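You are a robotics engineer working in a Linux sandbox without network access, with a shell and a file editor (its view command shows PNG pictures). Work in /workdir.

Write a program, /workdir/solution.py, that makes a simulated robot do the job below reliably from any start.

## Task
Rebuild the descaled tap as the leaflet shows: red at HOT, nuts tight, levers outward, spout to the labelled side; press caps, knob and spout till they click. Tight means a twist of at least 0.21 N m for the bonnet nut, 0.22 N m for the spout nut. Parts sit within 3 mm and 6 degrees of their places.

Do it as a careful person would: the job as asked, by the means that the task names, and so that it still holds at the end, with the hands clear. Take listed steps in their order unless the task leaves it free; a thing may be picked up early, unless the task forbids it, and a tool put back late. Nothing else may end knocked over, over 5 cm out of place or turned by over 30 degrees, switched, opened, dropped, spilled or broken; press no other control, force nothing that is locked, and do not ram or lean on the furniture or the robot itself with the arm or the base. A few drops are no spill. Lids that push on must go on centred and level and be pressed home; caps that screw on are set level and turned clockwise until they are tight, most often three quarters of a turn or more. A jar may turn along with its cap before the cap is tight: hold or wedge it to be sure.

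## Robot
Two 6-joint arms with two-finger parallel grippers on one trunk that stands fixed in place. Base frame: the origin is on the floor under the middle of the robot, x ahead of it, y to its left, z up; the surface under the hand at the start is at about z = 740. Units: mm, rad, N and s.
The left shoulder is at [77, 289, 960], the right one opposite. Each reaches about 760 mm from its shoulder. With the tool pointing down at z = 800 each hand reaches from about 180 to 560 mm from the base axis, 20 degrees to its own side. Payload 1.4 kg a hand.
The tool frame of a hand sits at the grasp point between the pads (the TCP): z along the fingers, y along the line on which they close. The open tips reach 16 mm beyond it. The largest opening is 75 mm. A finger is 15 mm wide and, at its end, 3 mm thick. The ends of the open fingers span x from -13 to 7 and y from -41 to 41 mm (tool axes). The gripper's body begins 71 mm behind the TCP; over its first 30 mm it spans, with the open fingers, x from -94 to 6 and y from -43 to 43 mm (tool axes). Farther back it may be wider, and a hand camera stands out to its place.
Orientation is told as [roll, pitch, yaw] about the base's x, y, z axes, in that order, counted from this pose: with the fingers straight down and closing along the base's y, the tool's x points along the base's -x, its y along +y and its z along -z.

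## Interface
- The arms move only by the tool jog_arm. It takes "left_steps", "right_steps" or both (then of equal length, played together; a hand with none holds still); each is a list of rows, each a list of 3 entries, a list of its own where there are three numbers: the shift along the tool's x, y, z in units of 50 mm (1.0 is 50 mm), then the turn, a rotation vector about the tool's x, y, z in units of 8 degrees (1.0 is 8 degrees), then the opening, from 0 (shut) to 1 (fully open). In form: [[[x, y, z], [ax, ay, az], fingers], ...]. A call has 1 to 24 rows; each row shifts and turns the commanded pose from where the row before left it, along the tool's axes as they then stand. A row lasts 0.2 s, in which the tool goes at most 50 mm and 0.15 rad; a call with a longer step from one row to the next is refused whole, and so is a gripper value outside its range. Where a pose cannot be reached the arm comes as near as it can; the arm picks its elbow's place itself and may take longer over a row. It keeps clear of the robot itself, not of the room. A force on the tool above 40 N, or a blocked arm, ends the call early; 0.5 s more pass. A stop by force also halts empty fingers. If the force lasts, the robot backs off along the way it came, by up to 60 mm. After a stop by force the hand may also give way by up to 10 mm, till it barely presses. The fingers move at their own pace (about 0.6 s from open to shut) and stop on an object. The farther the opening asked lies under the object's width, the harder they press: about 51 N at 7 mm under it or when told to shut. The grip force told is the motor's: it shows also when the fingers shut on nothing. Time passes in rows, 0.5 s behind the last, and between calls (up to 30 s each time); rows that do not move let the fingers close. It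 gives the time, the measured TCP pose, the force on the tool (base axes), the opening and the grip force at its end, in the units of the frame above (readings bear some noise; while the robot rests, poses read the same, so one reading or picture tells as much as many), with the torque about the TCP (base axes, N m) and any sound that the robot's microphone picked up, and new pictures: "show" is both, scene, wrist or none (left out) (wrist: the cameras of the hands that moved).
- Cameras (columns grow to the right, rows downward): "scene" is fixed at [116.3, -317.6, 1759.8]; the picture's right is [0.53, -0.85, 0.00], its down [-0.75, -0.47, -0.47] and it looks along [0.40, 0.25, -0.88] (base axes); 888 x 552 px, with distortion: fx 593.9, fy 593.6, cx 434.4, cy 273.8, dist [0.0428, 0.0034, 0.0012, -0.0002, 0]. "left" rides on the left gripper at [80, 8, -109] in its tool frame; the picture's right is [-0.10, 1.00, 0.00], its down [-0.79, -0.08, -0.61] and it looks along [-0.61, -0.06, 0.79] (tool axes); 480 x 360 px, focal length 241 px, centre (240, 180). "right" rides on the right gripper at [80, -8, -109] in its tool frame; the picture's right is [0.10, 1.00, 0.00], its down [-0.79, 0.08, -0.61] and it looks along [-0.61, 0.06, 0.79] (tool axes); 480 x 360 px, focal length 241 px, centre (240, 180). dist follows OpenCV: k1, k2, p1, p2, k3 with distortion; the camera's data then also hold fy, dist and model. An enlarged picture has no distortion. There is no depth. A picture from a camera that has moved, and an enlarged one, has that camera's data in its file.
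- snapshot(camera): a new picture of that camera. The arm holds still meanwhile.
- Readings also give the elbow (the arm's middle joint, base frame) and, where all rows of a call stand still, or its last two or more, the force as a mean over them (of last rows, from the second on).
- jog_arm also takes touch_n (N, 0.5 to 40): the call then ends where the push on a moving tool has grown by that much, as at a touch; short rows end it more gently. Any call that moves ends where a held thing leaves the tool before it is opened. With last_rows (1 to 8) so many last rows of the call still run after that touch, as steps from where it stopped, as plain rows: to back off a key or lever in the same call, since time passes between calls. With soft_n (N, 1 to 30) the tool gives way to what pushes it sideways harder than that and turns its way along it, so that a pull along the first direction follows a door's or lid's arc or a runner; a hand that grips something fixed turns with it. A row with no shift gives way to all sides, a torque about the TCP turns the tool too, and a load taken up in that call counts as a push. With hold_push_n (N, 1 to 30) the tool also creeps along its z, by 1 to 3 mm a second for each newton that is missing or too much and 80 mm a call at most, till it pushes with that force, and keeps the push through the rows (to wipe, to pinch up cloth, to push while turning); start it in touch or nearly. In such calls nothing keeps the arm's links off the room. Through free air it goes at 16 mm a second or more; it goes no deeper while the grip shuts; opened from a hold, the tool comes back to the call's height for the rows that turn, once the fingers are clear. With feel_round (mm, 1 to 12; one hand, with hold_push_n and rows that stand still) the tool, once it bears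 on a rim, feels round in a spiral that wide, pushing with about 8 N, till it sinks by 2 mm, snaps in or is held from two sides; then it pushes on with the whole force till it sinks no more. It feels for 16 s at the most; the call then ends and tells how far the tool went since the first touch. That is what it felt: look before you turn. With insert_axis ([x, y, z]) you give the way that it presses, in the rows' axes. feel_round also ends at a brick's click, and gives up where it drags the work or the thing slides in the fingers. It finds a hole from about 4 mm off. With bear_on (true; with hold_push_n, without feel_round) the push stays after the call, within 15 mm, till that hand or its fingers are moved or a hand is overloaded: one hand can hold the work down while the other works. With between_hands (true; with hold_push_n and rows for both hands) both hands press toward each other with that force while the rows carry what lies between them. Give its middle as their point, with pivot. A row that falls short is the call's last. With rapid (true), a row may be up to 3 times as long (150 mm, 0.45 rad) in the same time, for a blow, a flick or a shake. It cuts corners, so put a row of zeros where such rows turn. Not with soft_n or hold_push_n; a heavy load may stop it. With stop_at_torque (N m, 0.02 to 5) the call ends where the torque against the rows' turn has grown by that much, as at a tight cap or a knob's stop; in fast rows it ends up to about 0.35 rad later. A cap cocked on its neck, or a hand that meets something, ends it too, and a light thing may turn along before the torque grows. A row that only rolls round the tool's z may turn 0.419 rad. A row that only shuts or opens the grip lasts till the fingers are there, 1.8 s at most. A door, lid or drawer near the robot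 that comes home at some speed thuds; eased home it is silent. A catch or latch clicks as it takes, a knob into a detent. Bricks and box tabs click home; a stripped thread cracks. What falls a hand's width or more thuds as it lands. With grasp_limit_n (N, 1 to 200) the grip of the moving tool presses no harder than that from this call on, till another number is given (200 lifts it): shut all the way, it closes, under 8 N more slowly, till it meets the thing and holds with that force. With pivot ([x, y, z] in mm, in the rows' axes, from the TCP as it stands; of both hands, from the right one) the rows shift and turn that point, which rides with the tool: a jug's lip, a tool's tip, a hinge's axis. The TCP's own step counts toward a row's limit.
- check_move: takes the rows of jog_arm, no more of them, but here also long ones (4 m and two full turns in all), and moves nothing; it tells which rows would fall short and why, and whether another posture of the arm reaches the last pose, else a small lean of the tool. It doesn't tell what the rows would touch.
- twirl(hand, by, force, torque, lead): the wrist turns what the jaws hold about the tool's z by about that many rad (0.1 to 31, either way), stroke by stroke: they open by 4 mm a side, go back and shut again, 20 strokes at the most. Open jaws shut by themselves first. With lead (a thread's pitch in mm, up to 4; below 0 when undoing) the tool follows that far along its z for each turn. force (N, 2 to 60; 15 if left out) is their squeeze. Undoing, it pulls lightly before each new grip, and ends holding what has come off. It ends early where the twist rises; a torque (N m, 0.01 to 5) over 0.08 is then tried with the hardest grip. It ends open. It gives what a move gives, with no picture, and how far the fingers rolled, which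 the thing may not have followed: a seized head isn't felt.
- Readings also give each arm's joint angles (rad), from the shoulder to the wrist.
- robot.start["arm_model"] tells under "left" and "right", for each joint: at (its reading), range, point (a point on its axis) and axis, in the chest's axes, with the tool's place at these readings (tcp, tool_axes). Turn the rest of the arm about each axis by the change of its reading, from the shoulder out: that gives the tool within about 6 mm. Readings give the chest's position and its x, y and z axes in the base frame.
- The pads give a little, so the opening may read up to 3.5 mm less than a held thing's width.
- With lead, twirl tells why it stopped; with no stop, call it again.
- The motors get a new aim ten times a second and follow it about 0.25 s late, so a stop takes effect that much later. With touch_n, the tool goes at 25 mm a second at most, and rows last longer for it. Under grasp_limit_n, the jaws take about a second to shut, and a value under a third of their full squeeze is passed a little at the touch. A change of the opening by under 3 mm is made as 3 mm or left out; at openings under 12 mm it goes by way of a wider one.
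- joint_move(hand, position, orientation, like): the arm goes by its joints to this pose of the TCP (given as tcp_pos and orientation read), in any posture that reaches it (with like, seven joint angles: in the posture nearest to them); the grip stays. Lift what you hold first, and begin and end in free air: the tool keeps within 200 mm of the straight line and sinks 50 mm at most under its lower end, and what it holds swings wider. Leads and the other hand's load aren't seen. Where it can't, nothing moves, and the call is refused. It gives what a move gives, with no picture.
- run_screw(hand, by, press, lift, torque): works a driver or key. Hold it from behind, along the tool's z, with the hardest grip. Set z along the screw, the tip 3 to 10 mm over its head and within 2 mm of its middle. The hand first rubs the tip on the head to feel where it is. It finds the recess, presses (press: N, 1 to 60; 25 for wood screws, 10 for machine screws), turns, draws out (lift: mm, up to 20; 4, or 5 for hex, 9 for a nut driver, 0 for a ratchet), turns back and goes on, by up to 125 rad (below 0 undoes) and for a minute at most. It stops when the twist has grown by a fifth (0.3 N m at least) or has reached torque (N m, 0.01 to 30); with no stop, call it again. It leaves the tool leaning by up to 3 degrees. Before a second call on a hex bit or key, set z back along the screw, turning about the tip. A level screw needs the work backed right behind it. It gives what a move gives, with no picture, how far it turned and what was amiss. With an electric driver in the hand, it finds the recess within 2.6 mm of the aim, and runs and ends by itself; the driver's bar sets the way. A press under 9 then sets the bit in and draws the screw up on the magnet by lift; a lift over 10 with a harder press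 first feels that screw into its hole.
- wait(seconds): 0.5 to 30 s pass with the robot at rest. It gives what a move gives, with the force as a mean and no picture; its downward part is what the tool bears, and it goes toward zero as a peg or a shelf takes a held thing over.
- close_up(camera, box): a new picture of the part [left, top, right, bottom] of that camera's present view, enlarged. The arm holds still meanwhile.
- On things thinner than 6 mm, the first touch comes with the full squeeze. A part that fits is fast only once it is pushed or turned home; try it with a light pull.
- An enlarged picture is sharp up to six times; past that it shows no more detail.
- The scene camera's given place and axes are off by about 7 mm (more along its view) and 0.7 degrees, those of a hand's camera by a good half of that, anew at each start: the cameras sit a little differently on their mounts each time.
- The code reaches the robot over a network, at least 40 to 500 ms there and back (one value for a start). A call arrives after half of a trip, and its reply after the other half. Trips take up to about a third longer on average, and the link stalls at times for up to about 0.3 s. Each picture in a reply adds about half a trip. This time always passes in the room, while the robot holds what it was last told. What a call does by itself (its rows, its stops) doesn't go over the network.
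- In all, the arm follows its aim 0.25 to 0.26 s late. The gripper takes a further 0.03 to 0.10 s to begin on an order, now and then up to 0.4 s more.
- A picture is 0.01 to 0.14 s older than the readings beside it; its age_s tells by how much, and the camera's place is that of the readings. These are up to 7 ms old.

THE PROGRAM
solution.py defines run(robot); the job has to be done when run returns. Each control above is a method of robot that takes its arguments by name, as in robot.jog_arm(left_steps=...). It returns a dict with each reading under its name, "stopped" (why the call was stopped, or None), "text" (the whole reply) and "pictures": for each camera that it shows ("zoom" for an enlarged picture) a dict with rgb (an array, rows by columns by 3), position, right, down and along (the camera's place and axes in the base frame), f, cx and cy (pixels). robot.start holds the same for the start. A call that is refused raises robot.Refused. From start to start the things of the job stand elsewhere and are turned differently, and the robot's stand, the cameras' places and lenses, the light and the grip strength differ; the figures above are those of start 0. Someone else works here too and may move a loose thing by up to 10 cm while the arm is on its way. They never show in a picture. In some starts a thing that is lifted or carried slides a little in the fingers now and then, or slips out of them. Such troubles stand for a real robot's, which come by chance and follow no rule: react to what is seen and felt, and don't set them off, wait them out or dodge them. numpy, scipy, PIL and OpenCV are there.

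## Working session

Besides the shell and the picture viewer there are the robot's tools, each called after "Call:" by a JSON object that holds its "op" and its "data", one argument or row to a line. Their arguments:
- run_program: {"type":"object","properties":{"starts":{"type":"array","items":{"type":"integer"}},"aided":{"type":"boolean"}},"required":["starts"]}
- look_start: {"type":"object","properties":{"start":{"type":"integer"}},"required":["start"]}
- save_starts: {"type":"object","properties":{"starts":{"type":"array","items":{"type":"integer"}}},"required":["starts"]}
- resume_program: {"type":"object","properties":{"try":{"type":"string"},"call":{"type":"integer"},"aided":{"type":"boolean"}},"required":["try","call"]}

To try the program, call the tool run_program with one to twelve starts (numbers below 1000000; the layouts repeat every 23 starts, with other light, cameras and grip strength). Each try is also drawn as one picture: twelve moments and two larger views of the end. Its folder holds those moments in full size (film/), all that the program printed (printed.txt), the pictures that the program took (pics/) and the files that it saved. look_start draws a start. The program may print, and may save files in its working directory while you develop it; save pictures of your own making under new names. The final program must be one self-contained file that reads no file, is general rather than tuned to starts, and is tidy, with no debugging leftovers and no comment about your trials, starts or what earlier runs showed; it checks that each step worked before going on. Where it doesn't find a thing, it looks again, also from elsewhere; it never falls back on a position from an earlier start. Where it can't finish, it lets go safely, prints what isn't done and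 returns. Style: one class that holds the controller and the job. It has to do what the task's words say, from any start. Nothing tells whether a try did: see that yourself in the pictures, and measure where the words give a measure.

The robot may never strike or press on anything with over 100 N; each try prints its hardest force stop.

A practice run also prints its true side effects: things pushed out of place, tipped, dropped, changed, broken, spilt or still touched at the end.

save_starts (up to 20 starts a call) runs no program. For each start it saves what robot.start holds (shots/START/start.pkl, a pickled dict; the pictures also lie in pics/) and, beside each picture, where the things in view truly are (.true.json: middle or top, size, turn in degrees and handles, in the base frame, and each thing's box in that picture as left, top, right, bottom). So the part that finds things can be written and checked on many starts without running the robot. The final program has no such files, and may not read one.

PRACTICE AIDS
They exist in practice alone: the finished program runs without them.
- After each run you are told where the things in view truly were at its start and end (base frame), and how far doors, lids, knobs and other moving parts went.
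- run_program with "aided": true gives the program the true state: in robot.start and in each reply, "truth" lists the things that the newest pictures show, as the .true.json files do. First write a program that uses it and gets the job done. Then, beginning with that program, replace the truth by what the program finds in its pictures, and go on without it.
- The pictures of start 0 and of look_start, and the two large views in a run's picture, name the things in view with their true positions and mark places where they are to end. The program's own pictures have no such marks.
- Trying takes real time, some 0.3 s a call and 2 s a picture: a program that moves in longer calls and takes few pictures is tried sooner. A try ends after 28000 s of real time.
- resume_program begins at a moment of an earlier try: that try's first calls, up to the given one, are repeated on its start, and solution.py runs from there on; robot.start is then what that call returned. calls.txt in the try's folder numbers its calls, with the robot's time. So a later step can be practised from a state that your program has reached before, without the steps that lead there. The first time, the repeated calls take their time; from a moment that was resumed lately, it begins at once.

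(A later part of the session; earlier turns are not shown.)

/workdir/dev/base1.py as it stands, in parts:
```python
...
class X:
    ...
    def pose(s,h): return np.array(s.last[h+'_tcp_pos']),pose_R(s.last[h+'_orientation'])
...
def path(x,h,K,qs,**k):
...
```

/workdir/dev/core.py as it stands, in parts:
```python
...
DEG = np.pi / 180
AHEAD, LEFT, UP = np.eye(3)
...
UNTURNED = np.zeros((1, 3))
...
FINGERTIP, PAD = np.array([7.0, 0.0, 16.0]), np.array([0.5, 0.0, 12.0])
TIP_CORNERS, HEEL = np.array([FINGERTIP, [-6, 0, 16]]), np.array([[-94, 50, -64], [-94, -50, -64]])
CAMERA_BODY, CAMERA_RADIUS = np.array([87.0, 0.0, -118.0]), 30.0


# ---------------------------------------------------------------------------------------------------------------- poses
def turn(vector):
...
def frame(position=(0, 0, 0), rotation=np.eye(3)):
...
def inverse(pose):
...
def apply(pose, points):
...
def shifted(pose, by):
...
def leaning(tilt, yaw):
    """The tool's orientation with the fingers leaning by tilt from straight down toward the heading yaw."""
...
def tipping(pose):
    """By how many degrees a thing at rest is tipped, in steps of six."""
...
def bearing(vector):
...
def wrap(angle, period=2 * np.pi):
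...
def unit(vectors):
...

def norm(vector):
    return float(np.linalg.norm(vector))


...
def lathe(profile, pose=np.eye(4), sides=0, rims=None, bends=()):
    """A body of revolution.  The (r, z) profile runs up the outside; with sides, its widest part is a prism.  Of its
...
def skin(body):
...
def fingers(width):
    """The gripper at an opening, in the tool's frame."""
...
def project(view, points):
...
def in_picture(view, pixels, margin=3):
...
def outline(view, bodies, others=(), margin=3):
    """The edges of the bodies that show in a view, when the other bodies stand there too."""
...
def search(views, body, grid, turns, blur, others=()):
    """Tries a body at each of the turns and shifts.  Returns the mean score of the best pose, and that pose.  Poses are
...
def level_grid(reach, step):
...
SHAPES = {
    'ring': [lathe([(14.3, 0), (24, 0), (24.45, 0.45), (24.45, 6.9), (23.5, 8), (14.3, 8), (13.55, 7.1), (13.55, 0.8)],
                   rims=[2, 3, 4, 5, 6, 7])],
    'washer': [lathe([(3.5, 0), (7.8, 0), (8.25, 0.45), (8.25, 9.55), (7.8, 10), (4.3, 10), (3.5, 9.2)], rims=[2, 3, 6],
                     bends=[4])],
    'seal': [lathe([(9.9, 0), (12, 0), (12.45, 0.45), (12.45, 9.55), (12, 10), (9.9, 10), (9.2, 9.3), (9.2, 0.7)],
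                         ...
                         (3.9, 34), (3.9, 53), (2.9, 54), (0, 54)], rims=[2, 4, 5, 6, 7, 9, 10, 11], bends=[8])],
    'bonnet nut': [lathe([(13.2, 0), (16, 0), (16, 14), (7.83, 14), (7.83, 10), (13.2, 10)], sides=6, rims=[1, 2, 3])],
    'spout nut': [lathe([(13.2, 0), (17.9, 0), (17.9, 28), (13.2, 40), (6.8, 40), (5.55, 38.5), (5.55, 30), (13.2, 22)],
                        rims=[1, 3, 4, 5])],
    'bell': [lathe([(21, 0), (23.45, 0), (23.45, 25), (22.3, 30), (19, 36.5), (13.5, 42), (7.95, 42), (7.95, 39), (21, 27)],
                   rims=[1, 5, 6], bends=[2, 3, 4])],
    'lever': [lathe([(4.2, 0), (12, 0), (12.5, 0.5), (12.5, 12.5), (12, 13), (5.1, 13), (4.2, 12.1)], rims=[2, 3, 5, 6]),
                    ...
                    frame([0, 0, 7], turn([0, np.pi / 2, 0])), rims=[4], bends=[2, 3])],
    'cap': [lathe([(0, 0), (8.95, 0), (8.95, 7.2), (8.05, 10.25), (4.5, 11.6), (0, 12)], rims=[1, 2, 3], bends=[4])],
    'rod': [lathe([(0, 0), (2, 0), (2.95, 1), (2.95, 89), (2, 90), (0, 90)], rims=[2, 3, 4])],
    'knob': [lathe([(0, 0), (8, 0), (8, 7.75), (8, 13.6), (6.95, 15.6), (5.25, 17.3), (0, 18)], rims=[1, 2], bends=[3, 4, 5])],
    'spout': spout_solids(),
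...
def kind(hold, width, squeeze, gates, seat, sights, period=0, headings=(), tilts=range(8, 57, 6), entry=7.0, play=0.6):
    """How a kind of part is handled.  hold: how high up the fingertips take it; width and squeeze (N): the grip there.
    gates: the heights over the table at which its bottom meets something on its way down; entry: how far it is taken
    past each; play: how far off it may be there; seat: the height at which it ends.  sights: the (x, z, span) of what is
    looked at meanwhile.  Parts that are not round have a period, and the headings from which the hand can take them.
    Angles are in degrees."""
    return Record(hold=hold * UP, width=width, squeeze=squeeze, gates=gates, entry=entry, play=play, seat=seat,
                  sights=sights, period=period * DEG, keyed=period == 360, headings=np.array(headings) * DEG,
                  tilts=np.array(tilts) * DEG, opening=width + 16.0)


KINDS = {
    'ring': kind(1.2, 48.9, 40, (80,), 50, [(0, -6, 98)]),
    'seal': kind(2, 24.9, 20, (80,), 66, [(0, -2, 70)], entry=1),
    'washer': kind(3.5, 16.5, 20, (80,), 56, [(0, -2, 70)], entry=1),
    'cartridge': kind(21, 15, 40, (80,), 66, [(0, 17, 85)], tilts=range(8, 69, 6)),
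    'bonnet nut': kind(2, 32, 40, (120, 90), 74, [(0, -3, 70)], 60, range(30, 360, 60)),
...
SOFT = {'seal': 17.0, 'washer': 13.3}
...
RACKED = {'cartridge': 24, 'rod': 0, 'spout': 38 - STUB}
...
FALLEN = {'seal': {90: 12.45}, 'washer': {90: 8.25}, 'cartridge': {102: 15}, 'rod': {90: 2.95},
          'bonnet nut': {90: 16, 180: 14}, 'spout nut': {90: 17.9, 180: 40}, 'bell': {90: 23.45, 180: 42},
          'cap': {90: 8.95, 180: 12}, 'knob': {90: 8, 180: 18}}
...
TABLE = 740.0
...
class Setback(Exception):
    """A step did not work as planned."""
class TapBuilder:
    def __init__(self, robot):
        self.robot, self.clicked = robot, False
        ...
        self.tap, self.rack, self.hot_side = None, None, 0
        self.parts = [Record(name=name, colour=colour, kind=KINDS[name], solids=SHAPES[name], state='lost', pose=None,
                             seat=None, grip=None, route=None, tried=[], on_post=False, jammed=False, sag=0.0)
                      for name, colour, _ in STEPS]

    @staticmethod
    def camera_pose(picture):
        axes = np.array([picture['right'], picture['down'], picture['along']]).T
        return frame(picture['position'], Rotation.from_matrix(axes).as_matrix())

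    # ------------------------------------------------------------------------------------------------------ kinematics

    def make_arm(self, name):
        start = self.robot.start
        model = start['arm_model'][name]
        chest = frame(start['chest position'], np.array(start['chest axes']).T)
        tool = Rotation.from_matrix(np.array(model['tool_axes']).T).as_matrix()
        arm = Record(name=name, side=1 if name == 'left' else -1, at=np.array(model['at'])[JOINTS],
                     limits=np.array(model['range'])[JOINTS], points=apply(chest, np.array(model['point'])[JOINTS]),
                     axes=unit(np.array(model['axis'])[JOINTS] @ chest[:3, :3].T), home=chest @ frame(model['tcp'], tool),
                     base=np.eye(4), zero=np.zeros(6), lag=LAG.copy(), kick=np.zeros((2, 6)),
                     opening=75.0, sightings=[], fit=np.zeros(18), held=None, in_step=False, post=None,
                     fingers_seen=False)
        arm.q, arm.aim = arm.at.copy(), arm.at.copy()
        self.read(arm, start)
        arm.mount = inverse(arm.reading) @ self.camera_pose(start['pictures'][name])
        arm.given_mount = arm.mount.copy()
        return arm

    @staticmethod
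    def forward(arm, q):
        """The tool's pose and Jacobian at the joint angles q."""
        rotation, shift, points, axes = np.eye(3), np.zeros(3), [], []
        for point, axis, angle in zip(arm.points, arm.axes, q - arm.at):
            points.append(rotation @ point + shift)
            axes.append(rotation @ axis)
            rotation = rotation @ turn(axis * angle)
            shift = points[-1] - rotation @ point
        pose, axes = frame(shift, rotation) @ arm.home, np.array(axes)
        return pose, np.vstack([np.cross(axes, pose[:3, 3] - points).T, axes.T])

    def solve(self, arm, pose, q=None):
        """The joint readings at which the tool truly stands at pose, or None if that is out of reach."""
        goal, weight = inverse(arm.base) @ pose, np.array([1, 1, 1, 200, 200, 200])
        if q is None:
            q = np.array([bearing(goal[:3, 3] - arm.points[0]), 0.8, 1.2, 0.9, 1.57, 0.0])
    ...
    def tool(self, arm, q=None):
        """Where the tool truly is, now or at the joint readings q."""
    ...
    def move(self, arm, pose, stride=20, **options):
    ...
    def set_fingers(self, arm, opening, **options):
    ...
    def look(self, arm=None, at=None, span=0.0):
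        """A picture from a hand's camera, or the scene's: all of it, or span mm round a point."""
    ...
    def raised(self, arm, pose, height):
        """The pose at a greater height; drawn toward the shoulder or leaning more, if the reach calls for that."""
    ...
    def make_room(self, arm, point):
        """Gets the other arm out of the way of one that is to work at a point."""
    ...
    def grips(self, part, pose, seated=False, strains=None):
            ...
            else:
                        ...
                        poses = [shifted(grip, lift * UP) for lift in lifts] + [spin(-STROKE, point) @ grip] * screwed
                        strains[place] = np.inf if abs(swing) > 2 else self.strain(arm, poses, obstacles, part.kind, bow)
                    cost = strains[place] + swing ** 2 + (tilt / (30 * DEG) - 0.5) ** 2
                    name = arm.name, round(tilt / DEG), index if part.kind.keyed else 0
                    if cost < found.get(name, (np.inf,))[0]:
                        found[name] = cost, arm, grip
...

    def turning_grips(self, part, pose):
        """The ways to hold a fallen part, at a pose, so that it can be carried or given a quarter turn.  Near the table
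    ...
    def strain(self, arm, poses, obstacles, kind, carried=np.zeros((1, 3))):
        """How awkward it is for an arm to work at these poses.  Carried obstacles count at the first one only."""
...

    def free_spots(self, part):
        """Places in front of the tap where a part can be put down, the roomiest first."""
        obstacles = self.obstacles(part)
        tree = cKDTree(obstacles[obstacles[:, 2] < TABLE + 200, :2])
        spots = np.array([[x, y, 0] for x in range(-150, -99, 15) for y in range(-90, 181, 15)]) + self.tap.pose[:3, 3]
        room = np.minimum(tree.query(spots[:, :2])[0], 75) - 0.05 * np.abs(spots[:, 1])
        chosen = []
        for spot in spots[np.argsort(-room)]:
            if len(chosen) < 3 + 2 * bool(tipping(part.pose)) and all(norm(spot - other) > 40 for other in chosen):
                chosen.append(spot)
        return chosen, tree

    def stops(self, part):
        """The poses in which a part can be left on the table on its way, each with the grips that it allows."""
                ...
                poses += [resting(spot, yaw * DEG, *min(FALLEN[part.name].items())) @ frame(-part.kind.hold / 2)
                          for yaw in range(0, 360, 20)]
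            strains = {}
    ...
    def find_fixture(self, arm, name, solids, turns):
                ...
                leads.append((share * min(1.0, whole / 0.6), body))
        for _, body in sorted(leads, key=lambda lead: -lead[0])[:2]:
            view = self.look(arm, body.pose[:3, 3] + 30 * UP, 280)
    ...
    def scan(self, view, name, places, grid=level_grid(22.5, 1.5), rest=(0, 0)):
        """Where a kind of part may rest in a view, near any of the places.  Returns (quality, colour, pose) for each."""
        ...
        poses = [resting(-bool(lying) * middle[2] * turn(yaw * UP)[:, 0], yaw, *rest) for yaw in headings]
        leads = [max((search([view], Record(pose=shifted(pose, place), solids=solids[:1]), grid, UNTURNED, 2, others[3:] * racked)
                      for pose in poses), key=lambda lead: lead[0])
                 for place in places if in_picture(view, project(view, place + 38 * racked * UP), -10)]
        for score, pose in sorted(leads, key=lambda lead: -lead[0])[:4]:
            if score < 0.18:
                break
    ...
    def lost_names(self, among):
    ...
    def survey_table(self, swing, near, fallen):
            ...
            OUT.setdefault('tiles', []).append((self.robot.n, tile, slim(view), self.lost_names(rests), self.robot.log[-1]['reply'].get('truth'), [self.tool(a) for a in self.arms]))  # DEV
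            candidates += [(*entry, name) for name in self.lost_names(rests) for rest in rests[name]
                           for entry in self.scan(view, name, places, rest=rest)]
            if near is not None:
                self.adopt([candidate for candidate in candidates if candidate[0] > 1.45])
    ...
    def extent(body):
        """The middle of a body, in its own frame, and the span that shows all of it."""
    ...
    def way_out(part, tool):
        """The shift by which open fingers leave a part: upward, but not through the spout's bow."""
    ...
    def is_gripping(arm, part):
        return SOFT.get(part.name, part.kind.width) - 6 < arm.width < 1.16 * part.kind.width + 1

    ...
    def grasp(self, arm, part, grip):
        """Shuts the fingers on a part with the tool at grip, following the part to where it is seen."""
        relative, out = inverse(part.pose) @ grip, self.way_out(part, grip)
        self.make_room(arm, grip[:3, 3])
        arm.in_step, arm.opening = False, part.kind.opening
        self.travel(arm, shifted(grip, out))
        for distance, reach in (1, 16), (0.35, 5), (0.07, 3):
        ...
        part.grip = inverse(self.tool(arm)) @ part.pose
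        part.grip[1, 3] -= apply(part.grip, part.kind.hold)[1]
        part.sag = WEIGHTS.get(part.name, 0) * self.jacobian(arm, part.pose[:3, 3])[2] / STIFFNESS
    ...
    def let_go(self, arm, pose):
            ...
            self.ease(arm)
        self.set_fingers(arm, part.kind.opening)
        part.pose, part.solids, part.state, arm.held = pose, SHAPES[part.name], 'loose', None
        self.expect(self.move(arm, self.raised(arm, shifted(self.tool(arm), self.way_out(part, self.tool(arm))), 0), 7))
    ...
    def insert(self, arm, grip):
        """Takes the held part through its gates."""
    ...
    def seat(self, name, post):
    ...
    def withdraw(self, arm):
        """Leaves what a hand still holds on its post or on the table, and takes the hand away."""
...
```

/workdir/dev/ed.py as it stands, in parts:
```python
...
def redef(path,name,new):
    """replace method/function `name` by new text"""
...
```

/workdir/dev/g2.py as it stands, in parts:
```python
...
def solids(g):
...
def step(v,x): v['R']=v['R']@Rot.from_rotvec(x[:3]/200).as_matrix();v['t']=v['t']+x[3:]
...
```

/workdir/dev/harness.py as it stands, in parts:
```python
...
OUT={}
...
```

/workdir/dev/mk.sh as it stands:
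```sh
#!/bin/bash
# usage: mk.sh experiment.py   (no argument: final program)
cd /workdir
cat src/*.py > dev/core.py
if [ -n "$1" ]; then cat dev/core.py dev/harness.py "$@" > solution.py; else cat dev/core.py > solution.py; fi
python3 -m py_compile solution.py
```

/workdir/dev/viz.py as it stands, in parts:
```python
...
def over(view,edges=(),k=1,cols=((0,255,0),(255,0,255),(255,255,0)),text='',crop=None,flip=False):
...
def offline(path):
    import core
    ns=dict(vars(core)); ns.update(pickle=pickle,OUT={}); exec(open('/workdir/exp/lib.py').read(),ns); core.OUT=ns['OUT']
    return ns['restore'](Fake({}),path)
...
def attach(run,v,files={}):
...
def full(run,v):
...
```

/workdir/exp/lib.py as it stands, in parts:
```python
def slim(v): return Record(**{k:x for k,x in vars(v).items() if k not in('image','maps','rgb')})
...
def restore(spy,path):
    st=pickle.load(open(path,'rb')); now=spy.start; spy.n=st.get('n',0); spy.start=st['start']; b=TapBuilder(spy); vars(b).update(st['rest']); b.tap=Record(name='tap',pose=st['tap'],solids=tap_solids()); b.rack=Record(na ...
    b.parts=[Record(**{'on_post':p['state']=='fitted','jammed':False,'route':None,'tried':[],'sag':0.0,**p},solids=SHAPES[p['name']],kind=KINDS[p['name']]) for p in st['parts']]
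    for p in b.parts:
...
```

```bash
cd /workdir; grep -B6 -A3 "held thing left" runs/051_start*/trace.txt | sed 's/  */ /g; s/runs.051_//; s/.trace.txt//' | cut -c1-140; cat > dev/pl1.py <<'E'
from viz import *
import core
for run,ck,name in [('0','f679','spout nut'),('0','f1449','cartridge'),('1','f1377','spout nut'),('3','f1674','bell'),('8','f1016','spout nut'),('9','f249','bonnet nut'),('9','f1668','knob')]:
    b=offline('runs/051_start%s/ck_%s.pkl'%(run,ck))
    p=[p for p in b.parts if p.name==name and p.state=='loose' and tipping(p.pose)][0]
    tk=b.turning_grips(p,p.pose); st=b.stops(p); sp,tree=b.free_spots(p)
    print(run,name,p.pose[:3,3],tipping(p.pose),{k[0][0]+str(k[1]):round(float(v[0]),1) for k,v in tk.items()},'stops',len(st),[round(tree.query(s[:2])[0]) for s in sp], sorted({k[0][0]+str(k[1]) for _,g in st for k in g}))
E
timeout 500 python3 -u dev/pl1.py
```

```text
start1- TRUTH washer found [399. 128. 745.] [('red cartridge', [405.0, 135.0, 749.0], -102.0, 102), ('seat washer', [393.0, 120.0, 745.0], -
start1-## washer right tipped 0 ('right', 38, 0) yaw 82 31 call 326
start1- take 1 [397.16 130.6 742.49] [ 5.55 -1.53 39.89 0.21 -0.55 -0.55]
start1- take 0.35 [397.2 130.29 743.01] [ 1.13 0.1 14.44 0.22 -0.43 -0.14]
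start1- take 0.07 [397.62 130.06 742.76] [ 0.16 -0.48 2.56 -0.15 -0.1 -0.14]
start1- settled [-0.63 -0.64 0.61 -0.23 -0.03 0.5 ]
start1: [343] jog_arm stopped in row 3 (right hand): the held thing left the tool; the commanded pose is now the measured one []
start1- width 12.9 0.1
start1- TRUTH washer aside [('red cartridge', [437.0, 161.0, 749.0], 143.0, 102), ('seat washer', [366.0, -38.0, 745.0], -122.0, 0)]
start1-washer OK
--
start3- TRUTH washer found [402. 110. 745.] [('seat washer', [390.0, 112.0, 745.0], -73.0, 0), ('seat washer', [404.0, 97.0, 745.0], -121.0,
start3-## washer left tipped 0 ('left', 26, 0) yaw -59 -35 call 135
start3- take 1 [401.1 107.43 739.37] [ 0.73 5.14 39.67 0.5 0.17 0.76]
start3- take 0.35 [400.86 106.98 739.15] [ 0.91 3.39 14.56 0.22 0.12 0.55]
start3- take 0.07 [400.83 107.03 739. ] [ 1.05 1.36 3.43 -0.06 -0.02 0.38]
start3- settled [ 0.29 0.8 0.16 -0.69 0.47 -0.17]
start3: [146] jog_arm stopped in row 2 (left hand): the held thing left the tool; the commanded pose is now the measured one []
start3- width 12.8 8.8
start3- TRUTH washer aside [('seat washer', [384.0, -71.0, 745.0], -82.0, 0)]
start3-washer OK
--
start8- width 16.8 26.5
start8-## cap left relay tipped 90 ('left', 326, 0) yaw -121 70 call 353
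start8- take 1 [373.81 2.31 748.24] [-0.26 2.34 40.67 0.68 -0.15 -2.39]
start8- take 0.35 [374.94 4.92 749.61] [-2.11 -3.22 11.68 -0.13 -0.23 0.14]
start8- take 0.07 [376.67 6.32 749.86] [-5. -2.35 3.53 0.26 0.51 -0.91]
start8- settled [ 0.5 -0.7 0.28 0.47 -1.01 -1.1 ]
start8: [366] jog_arm stopped in row 1 (left hand): the held thing left the tool; the commanded pose is now the measured one []
start8- width 3.9 0.1
start8-cap: the fingers missed it
start8-== checkpoint f366 call 366 t 825.5
0 spout nut [ 426.36 -306.22  754.  ] 90 {} stops 64 [70, 47, 43, 47, 35] ['l116', 'l14', 'l146', 'l20', 'l26', 'l260', 'l278', 'l296', 'l32', 'l326', 'l350', 'l38', 'l44', 'l50', 'l56', 'l8', 'l80', 'l98', 'r116', 'r14', 'r146', 'r20', 'r236', 'r26', 'r260', 'r278', 'r296', 'r32', 'r326', 'r350', 'r38', 'r44', 'r50', 'r56', 'r8', 'r80', 'r98']
0 cartridge [478.12 220.91 754.36] 102 {} stops 0 [23, 22, 22, 15, 18] []
1 spout nut [ 497.48 -455.42  757.29] 90 {'r278': 0.0, 'r296': 0.0, 'r326': 0.0} stops 0 [32, 30, 25, 26, 19] []
3 bell [ 360.06 -132.2   762.6 ] 90 {'l56': 8.6, 'l80': 2.5, 'l278': 1.0, 'l296': 0.7, 'l326': 2.2, 'r80': 0.1, 'r98': 0.3, 'r116': 0.6, 'r146': 0.4} stops 0 [34, 27, 22, 15, 20] []
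8 spout nut [ 720.11 -263.19  755.75] 90 {} stops 0 [27, 23, 20, 16, 11] []
9 bonnet nut [471.42  42.93 755.19] 180 {} stops 110 [76, 78, 66, 62, 51] ['l116', 'l14', 'l146', 'l20', 'l236', 'l26', 'l260', 'l278', 'l296', 'l32', 'l326', 'l350', 'l38', 'l44', 'l56', 'l8', 'l80', 'l98', 'r116', 'r14', 'r146', 'r20', 'r236', 'r26', 'r260', 'r278', 'r296', 'r32', 'r326', 'r350', 'r38', 'r44', 'r56', 'r8', 'r80', 'r98']Traceback (most recent call last):
  File "/workdir/dev/pl1.py", line 5, in <module>
    p=[p for p in b.parts if p.name==name and p.state=='loose' and tipping(p.pose)][0]
      ~~~~~~~~~~~~~~~~~~~~~~~~~~~~~~~~~~~~~~~~~~~~~~~~~~~~~~~~~~~~~~~~~~~~~~~~~~~~~^^^
IndexError: list index out of range
```

```bash
cd /workdir; cat > dev/fl.py <<'E'
from viz import *
import core
ims=[]
for run,calls in [('0',(752,)),('1',(925,560,620)),('3',(275,430,450,1050,905)),('4',(245,)),('8',(235,325)),('9',(905,400))]:
    r='runs/051_start'+run; L=pickle.load(open(r+'/log.pkl','rb')); N=[n for n in L['out']['notes'] if n['tag']=='match']
    for c in calls:
        n=[n for n in N if n['n']>=c][0]; v=attach(r,n['view']); 
        tr=L['log'][v.n-1]['reply'].get('truth') or []; tr=tr['things'] if isinstance(tr,dict) else tr
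        p=n['poses'][-1][1][:3,3]; t=min(tr,key=lambda t:norm(np.array(t['centre'])-p)) if tr else {}
        ims.append(over(v,[n['edges'][::3]],1,text='%s %d %s %.2f tip%d true %s'%(run,n['n'],n['name'],n['share'],tipping(n['poses'][-1][1]),t.get('tilt'))))
cv2.imwrite('m1.png',np.vstack([np.hstack((ims+[ims[0]*0]*4)[i:i+4]) for i in range(0,len(ims),4)])[...,::-1])
E
python3 dev/fl.py
```

```text
(no output)
```

View /workdir/m1.png

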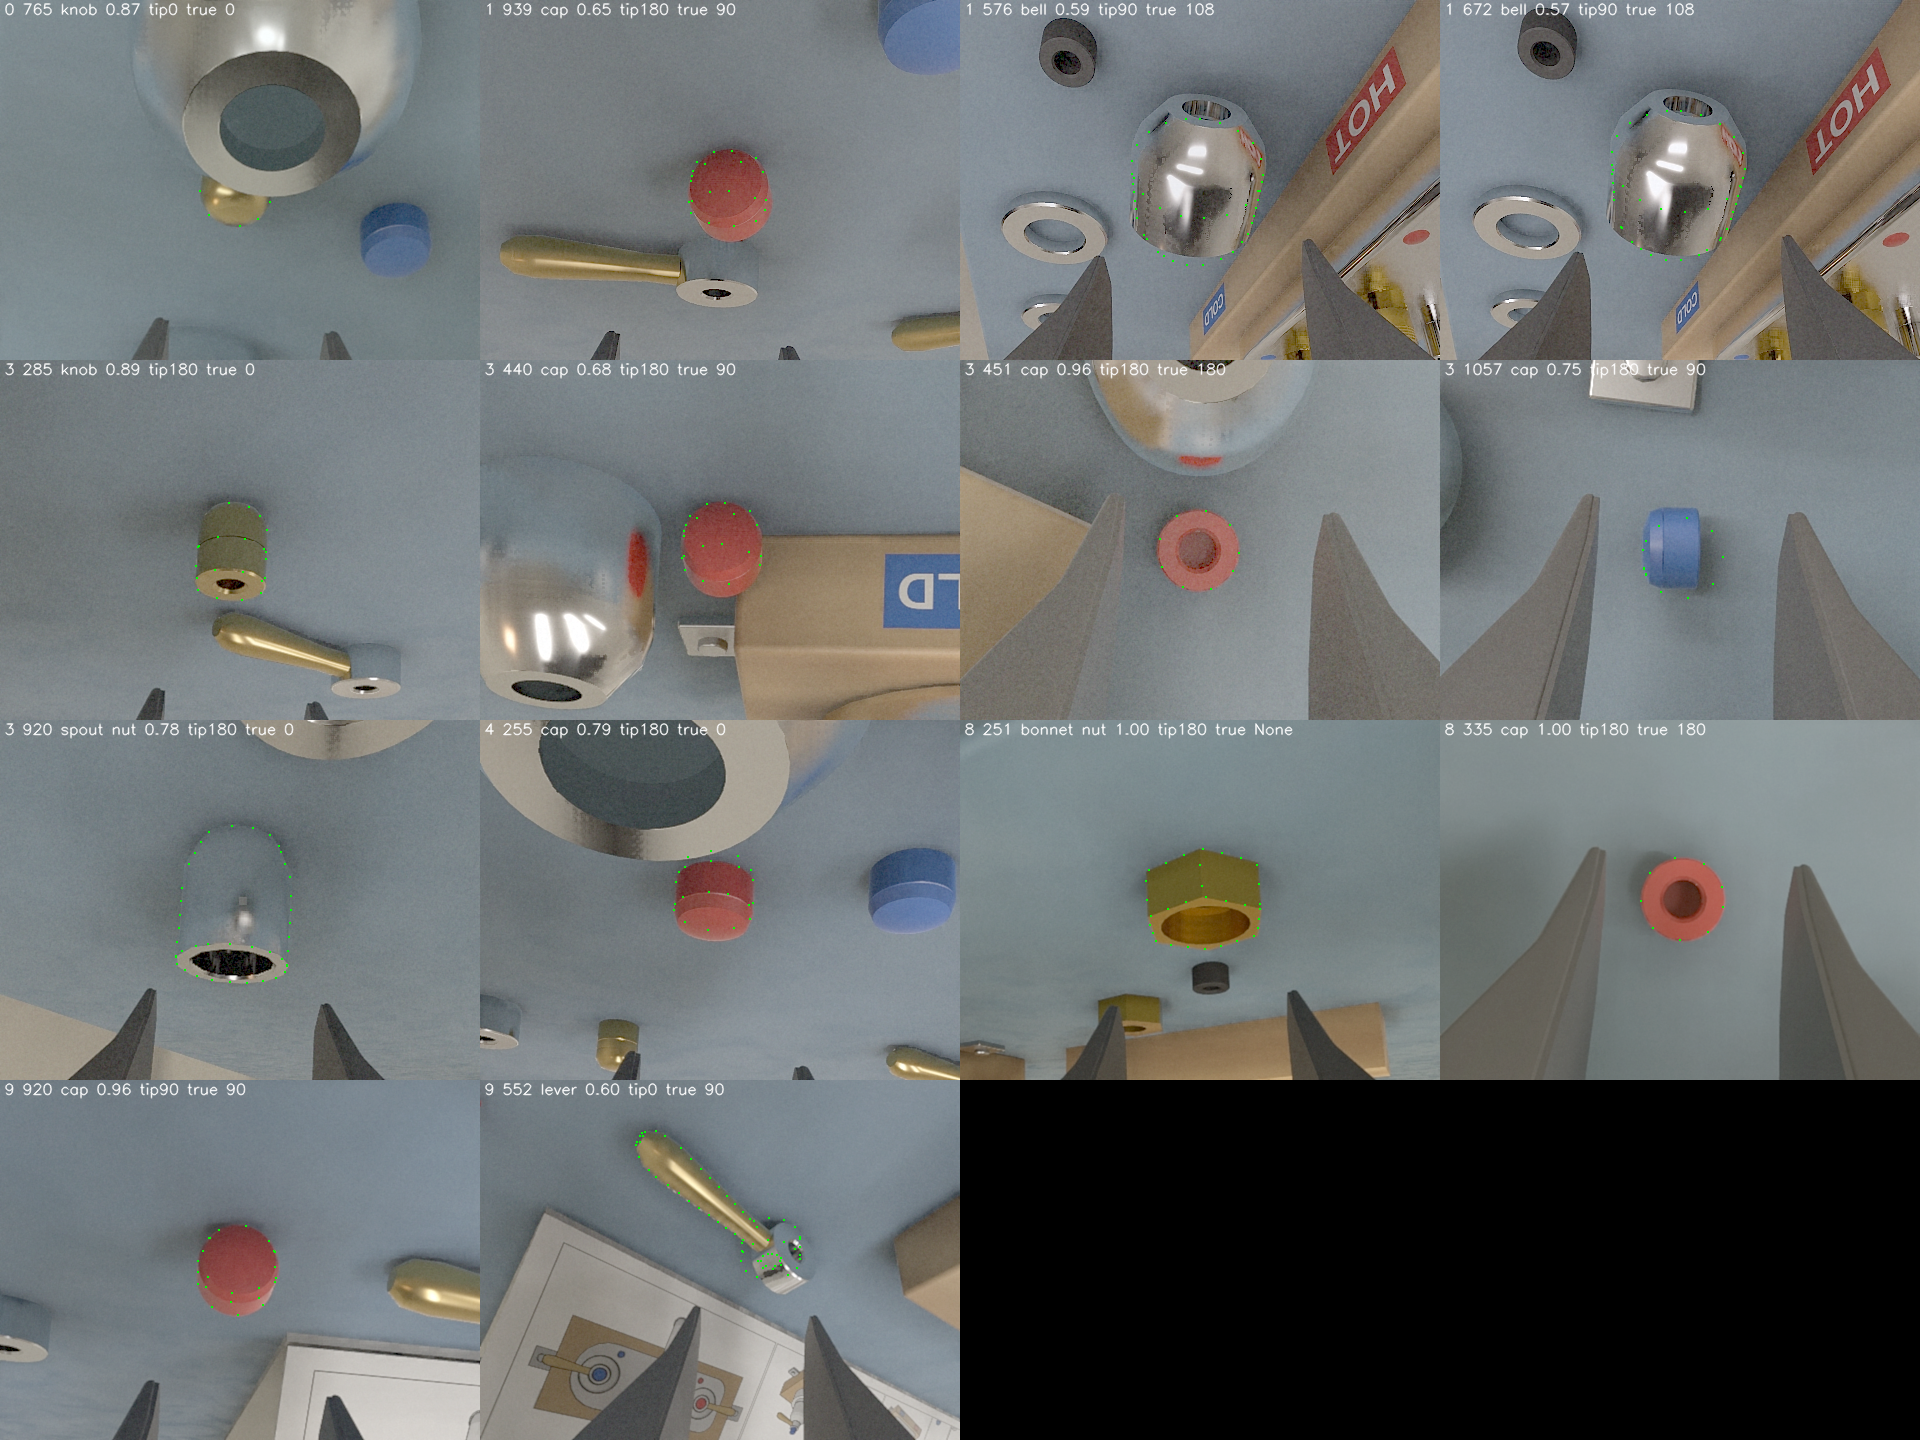

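```bash
cd /workdir; cat > /tmp/e.py <<'E'
import sys; sys.path.insert(0,'/workdir/dev'); from ed import *
U='src/b_uparts.py'
sub(U,"sides=6, rims=[1, 2, 3])]","sides=6,\n                         rims=[0, 1, 2, 3])]")
sub(U,"rims=[1, 3, 4, 5])]","rims=[0, 1, 3, 4, 5])]")
sub(U,"rims=[1, 5, 6], bends=[2, 3, 4])]","rims=[0, 1, 5, 6], bends=[2, 3, 4])]")
sub(U,"""[lathe([(0, 0), (8.95, 0), (8.95, 7.2), (8.05, 10.25), (4.5, 11.6), (0, 12)], rims=[1, 2, 3], bends=[4])]""",
"""[lathe([(4.9, 0), (8.95, 0), (8.95, 7.2), (8.05, 10.25), (4.5, 11.6), (0, 12), (0, 7), (4.1, 7), (4.1, 0.8)],
                  rims=[0, 1, 2, 3, 8], bends=[4])]""")
sub(U,"""[lathe([(0, 0), (8, 0), (8, 7.75), (8, 13.6), (6.95, 15.6), (5.25, 17.3), (0, 18)], rims=[1, 2], bends=[3, 4, 5])]""",
"""[lathe([(3.7, 0), (8, 0), (8, 7.75), (8, 13.6), (6.95, 15.6), (5.25, 17.3), (0, 18), (0, 7), (3, 7), (3, 0.7)],
                   rims=[0, 1, 2], bends=[3, 4, 5])]""")
K='src/b_vkinds.py'
sub(K,"'bell': {90: 23.45, 180: 42},","'bell': {90: 23.45, 108: 30.5, 180: 42},")
sub(K,"opening=width + 16.0)","opening=width + SPARE)")
sub('src/a_head.py',"CAMERA_BODY, CAMERA_RADIUS = np.array([87.0, 0.0, -118.0]), 30.0\n","CAMERA_BODY, CAMERA_RADIUS = np.array([87.0, 0.0, -118.0]), 30.0\nSPARE = 16.0\n")
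sub('src/c_const.py',"seat=None, grip=None, route=None,","seat=None, grip=None, width=0.0, route=None,")
P='src/p_plan.py'
sub(P,"""                        strains[place] = np.inf if abs(swing) > 2 else self.strain(arm, poses, obstacles, part.kind, bow)
""","""                        strains[place] = np.inf if abs(swing) > 2 else self.strain(arm, poses, obstacles, part.kind, bow)
                        if strains[place] < np.inf and not seated and part.name not in RACKED:
                            strains[place] += self.blindness(arm, grip, obstacles)
""")
redef(P,'turning_grips','''    @staticmethod
    def jaws(part, pose, grip):
        """What the fingers find of a part at a pose: its width, their opening for it, and the point between them."""
        length = part.solids[0].high[2]
        if abs(grip[:3, 1] @ pose[:3, 2]) > 0.7:
            return Record(width=length, opening=length + SPARE, hold=length / 2 * UP)
        return part.kind

    def turning_grips(self, part, pose):
        """The ways to hold a fallen part, at a pose, so that it can be carried or given a quarter turn.  Near the table
        the hand leans by 12 degrees less than a full quarter turn calls for; the part then drops into place.  Held by its
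        ends, it can only be carried."""
        body, tipped, obstacles = Record(pose=pose, solids=part.solids), tipping(pose), self.obstacles(part)
        floor, heading = skin(body)[:, 2].min() + min(1.5, part.kind.width / 10), bearing(pose[:3, 2])
        if tipped % 180:
            ways = [(heading, tipped, 0), (heading + np.pi, -tipped, 0)]
            ways += [(heading + side * np.pi / 2, 0, side) for side in (1, -1) if part.name not in (*SOFT, 'rod')]
        else:
            ways = [(bearing(pose[:3, 0]) + yaw * DEG, tipped, 0) for yaw in range(30, 390, 60 if part.kind.period else 20)]
        found = {}
        for arm, (yaw, pitch, ends), tilt in product(self.arms, ways, (-34, -10, 8, 26, 56)):
            rotation = leaning(min(tilt, 44) * DEG, yaw)
            jaws = self.jaws(part, pose, rotation)
            point = apply(pose, jaws.hold if ends else jaws.hold + 7 * UP)
            swing = wrap(yaw - bearing(point - arm.points[0]))
            if abs(swing) > 2 or norm((point - arm.points[0])[:2]) > 720:
                continue
            grip = frame(point, rotation) @ frame(-PAD)
            rise = floor - apply(grip, TIP_CORNERS)[:, 2].min()
            grip = shifted(grip, (rise if ends else max(rise, 0)) * UP)
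            cost = self.strain(arm, [grip, shifted(grip, 40 * UP)], obstacles, jaws) + swing ** 2 / 2 + 4 * abs(ends)
            name = arm.name, (tilt + pitch) % 360, ends
            if cost < found.get(name, (np.inf,))[0]:
                found[name] = cost + self.blindness(arm, grip, obstacles), arm, grip
        return found

    @staticmethod
    def blindness(arm, grip, obstacles):
        """What it costs that obstacles hide the fingertips' goal from the hand's camera on the way down to a grip."""
        offsets = obstacles - apply(grip, FINGERTIP)
        offsets = offsets[(np.abs(offsets).max(1) < 150) & (offsets[:, 2] > 0)]
        rays = unit((grip @ arm.mount)[:3, 3] - apply(grip, FINGERTIP) + np.outer([0, 40], UP))
        return 5 * sum((np.linalg.norm(np.cross(offsets, ray), axis=1) < 6).any() for ray in rays)
''')
redef(P,'free_spots','''    def free_spots(self, part):
        """Places where a part can be put down, the roomiest first: in front of the tap and, for a fallen one, also farther
        to the sides."""
        obstacles, chosen = self.obstacles(part), []
        tree = cKDTree(obstacles[obstacles[:, 2] < TABLE + 200, :2])
        for count, right, left in [(3, -90, 181), (6, -330, 361)][:1 + bool(tipping(part.pose))]:
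            spots = np.array([[x, y, 0] for x in range(-150, -99, 15) for y in range(right, left, 15)]) + self.tap.pose[:3, 3]
            for spot in spots[np.argsort(0.05 * np.abs(spots[:, 1]) - np.minimum(tree.query(spots[:, :2])[0], 75))]:
                if len(chosen) < count and all(norm(spot - other) > 40 for other in chosen):
                    chosen.append(spot)
        return chosen, tree
''')
sub(P,"for yaw in range(0, 360, 20)]","for yaw in range(0, 360, 30)]")
H='src/q_handle.py'
sub(H,"return SOFT.get(part.name, part.kind.width) - 6 < arm.width < 1.16 * part.kind.width + 1","return max(SOFT.get(part.name, part.width) - 6, 1.5) < arm.width < part.width + 9")
sub(H,"""        relative, out = inverse(part.pose) @ grip, self.way_out(part, grip)
        self.make_room(arm, grip[:3, 3])
        arm.in_step, arm.opening = False, part.kind.opening
""","""        relative, out, jaws = inverse(part.pose) @ grip, self.way_out(part, grip), self.jaws(part, part.pose, grip)
        self.make_room(arm, grip[:3, 3])
        arm.in_step, arm.opening, part.width = False, jaws.opening, jaws.width
""")
sub(H,"apply(part.grip, part.kind.hold)[1]","apply(part.grip, jaws.hold)[1]")
sub(H,"""        self.set_fingers(arm, part.kind.opening)
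        part.pose, part.solids""","""        self.set_fingers(arm, part.width + SPARE)
        part.pose, part.solids""")
S='src/p_survey.py'
sub(S,"""        leads = [max((search([view], Record(pose=shifted(pose, place), solids=solids[:1]), grid, UNTURNED, 2, others[3:] * racked)
                      for pose in poses), key=lambda lead: lead[0])
                 for place in places if in_picture(view, project(view, place + 38 * racked * UP), -10)]
        for score, pose in sorted(leads, key=lambda lead: -lead[0])[:4]:
""","""        leads = []
        for place in places[in_picture(view, project(view, places + 38 * racked * UP), -10)]:
            bodies = [Record(pose=shifted(pose, place), solids=solids[:1]) for pose in poses]
            leads += best_first(search([view], body, grid, UNTURNED, 2, others[3:] * racked) for body in bodies)[:4 // len(places) or 1]
        for score, pose in best_first(leads)[:4]:
""")
sub('src/a_head.py',"def norm(vector):",'''def best_first(entries):
    """Sorts entries by the score that each begins with."""
    return sorted(entries, key=lambda entry: -entry[0])


def norm(vector):''')
sub(S,"sorted(leads, key=lambda lead: -lead[0])[:2]","best_first(leads)[:2]")
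redef(S,'adopt','''    def is_free(self, name, pose):
        """Whether a part at a pose would leave room for what is known to stand on the table."""
        racked = name in RACKED and not tipping(pose)
        taken = np.vstack([skin(body) for body in self.bodies() if not (racked and body is self.rack)])
        points = skin(Record(pose=pose, solids=SHAPES[name][:1]))
        return np.mean(cKDTree(taken[taken[:, 2] < TABLE + 55, :2]).query(points[:, :2])[0] < 5) < 0.4

    def adopt(self, candidates):
        """Gives the lost parts the best of the (quality, colour, pose, name) that rest on a free place."""
        for quality, colour, pose, name in best_first(candidates):
            lost = [part for part in self.parts if (part.name, part.colour, part.state) == (name, colour, 'lost')]
            if quality > 1.2 and lost and self.is_free(name, pose):
                lost[0].pose, lost[0].state = pose, 'loose'
                print('    found', name, colour or '', apply(pose, SHAPES[name][0].high[2] / 2 * UP).round(1), tipping(pose), round(bearing(pose[:3, 0] + pose[:3, 2]) / DEG), '%.2f' % quality)  # DEV

    def inspect(self, arm, candidates, rests):
        """Takes a closer look at the best candidates, to tell how they lie.  Returns what is found there."""
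        found, places = [], []
        for quality, _, pose, name in best_first(candidates):
            middle, span = self.extent(Record(solids=SHAPES[name][:1]))
            place = np.r_[apply(pose, middle)[:2], TABLE]
            if quality > 1.0 and len(places) < 3 and all(norm(place - other) > 15 for other in places) and self.is_free(name, pose):
                places.append(place)
                view = self.look(arm, apply(pose, middle), 2 * span if name == 'lever' else span + 40)
                OUT.setdefault('insp', []).append((self.robot.n, name, place, slim(view), self.robot.log[-1]['reply'].get('truth'), [self.tool(a) for a in self.arms]))  # DEV
                found += [(*entry, name) for rest in rests[name] for entry in self.scan(view, name, place[None], level_grid(12, 0.75), rest)]
        return found
''')
sub(S,"""            candidates += [(*entry, name) for name in self.lost_names(rests) for rest in rests[name]
                           for entry in self.scan(view, name, places, rest=rest)]
""","""            found = [(*entry, name) for name in self.lost_names(rests) for rest in rests[name]
                     for entry in self.scan(view, name, places, rest=rest)]
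            candidates += self.inspect(arm, found, rests) if fallen else found
""")
sub('exp/lib.py',"'sag':0.0,**p}","'sag':0.0,'width':KINDS[p['name']].width,**p}")
E
python3 /tmp/e.py; dev/mk.sh exp/lib.py exp/drop.py; cat > dev/tl.py <<'E'
# replay tiles offline: tl.py RUN CK LO HI
from viz import *
import core
def truths(tr):
    tr=tr or []; return tr['things'] if isinstance(tr,dict) else tr
r='runs/'+sys.argv[1]; b=offline(r+'/ck_%s.pkl'%sys.argv[2]); L=pickle.load(open(r+'/log.pkl','rb')); ims=[]
for n,tile,v,names,tr,tools in L['out']['tiles']:
    if int(sys.argv[3])<=n<=int(sys.argv[4]):
        if len(sys.argv)>5 and norm(tile[:2]-np.array(eval(sys.argv[5])))>110: continue
        v=full(r,v); b.grippers=lambda:[Record(pose=t,solids=fingers(75)) for t in tools]
        for name in names:
            t0=time.time(); rests=[(0,0)]*(name not in RACKED)+list(FALLEN.get(name,{}).items())
            c=best_first([e for rest in rests for e in b.scan(v,name,level_grid(90,45)[:,:3,3]+tile,rest=rest)])[:3]
            print(n,tile,name,[(round(q,2),col,apply(p,SHAPES[name][0].high[2]/2*UP)[:2].round().tolist(),tipping(p),bool(b.is_free(name,p))) for q,col,p in c],round(time.time()-t0))
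            ims.append(over(v,[outline(v,[Record(pose=p,solids=SHAPES[name])])[::2] for q,col,p in c[:2]],1,text=str(n)))
cv2.imwrite('m1.png',np.vstack([np.hstack((ims+[ims[0]*0]*4)[i:i+4]) for i in range(0,len(ims),4)])[...,::-1])
E
ls runs/051_start1 | grep ck_f | head -3; python3 dev/tl.py 051_start1 cal 120 300 "(405,135)"
```

```text
ck_f1017.pkl
ck_f1069.pkl
ck_f1077.pkl
148 [395. 175. 740.] cartridge [(np.float64(1.61), 'red', [409.0, 147.0], 102, False), (np.float64(0.88), 'red', [411.0, 152.0], 102, True), (np.float64(0.87), 'red', [421.0, 143.0], 102, False)] 4
152 [395.  40. 740.] cartridge [(np.float64(1.58), 'red', [410.0, 144.0], 102, False), (np.float64(0.72), 'blue', [412.0, 57.0], 102, False)] 4
207 [395. 175. 740.] cartridge [(np.float64(1.56), 'red', [409.0, 145.0], 102, False), (np.float64(0.98), 'red', [473.0, 278.0], 102, False), (np.float64(0.94), 'red', [410.0, 152.0], 102, True)] 4
211 [395.  40. 740.] cartridge [(np.float64(1.56), 'red', [411.0, 144.0], 102, False), (np.float64(0.89), 'blue', [413.0, 58.0], 102, False)] 4
265 [395. 175. 740.] cartridge [(np.float64(1.61), 'red', [409.0, 146.0], 102, False), (np.float64(0.89), 'blue', [410.0, 63.0], 102, False), (np.float64(0.84), 'red', [423.0, 145.0], 102, False)] 4
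269 [395.  40. 740.] cartridge [(np.float64(0.88), 'blue', [410.0, 56.0], 102, False)] 4
```

View /workdir/m1.png

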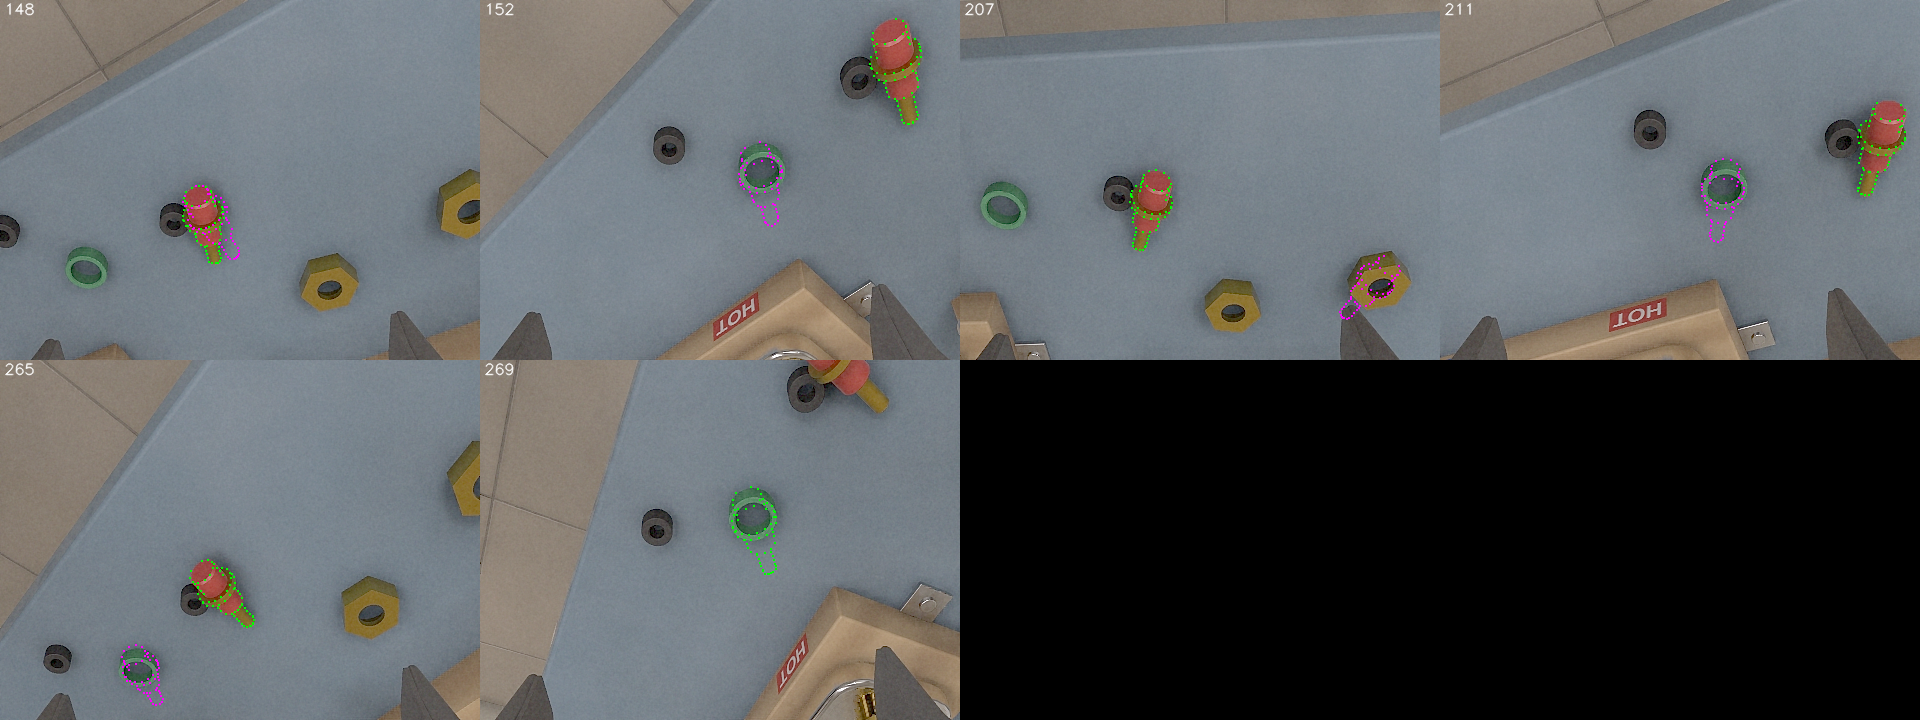

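```bash
cd /workdir; cat > exp/inj.py <<'E'
def truth_near(b,point,tag):
    v=b.look(None,point,260); tr=b.robot.log[-1]['reply'].get('truth') or []
    tr=tr['things'] if isinstance(tr,dict) else tr
    odd=[(t['name'],t['centre'],t['yaw'],t['tilt']) for t in tr if t.get('tilt',0)>10 or norm(np.array(t['centre'][:2])-point[:2])<45]
    print('   TRUTH',tag,odd); OUT.setdefault('drops',[]).append((b.robot.n,tag,point,tr,slim(v)))
def main(spy):
    b=TapBuilder(spy); st=Record(i=-1,drops=None); _fetch,_fit=b.fetch,b.fit
    def fetch(part):
        _fetch(part)
        if st.i in st.drops:
            st.drops.remove(st.i); rng=st.rng; arm=part.route[0]; print('=== drop test',part.name,'call',spy.n,'t',spy.last['t'])
            h=rng.uniform(0,90); way=unit((part.seat[:3,3]-b.tool(arm)[:3,3])*[1,1,0])*rng.uniform(0,.4)+UP
            goal=b.raised(arm,shifted(b.tool(arm),(h+(20 if part.name in RACKED else 0))*way),0); b.move(arm,goal)
            arm.opening=max(arm.width,part.kind.width)+3.2; b.move(arm,b.raised(arm,shifted(goal,20*way),0),8)
            print('   dropped from',b.tool(arm)[:3,3]-TABLE*UP); arm.opening=0; b.set_fingers(arm,0)
            truth_near(b,b.tool(arm)[:3,3]*[1,1,0]+TABLE*UP,part.name+' dropped'); raise Setback('DROP')
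    def fit(*step):
        if st.drops is None:
            st.rng=np.random.default_rng(int(abs(b.tap.pose[0,3])*1000)%100000)
            st.drops=[int(st.rng.choice(c)) for c in DROPS]
        st.i+=1
        try: _fit(*step)
        except Setback as s:
            print('FAILED',step,s)
            for a in b.arms:
                if a.held: b.withdraw(a)
            for p in b.parts:
                if (p.name,p.colour)==step[:2] and p.state=='lost': p.state='gone'; p.pose=frame([2000,0,0]); break
    b.fetch,b.fit=fetch,fit; b.run()
DROPS=[(6,7),(8,9,10,10),(11,12,13,15,16,15),(17,17,18)]
E
dev/mk.sh exp/lib.py exp/inj.py
```

```text
(no output)
```

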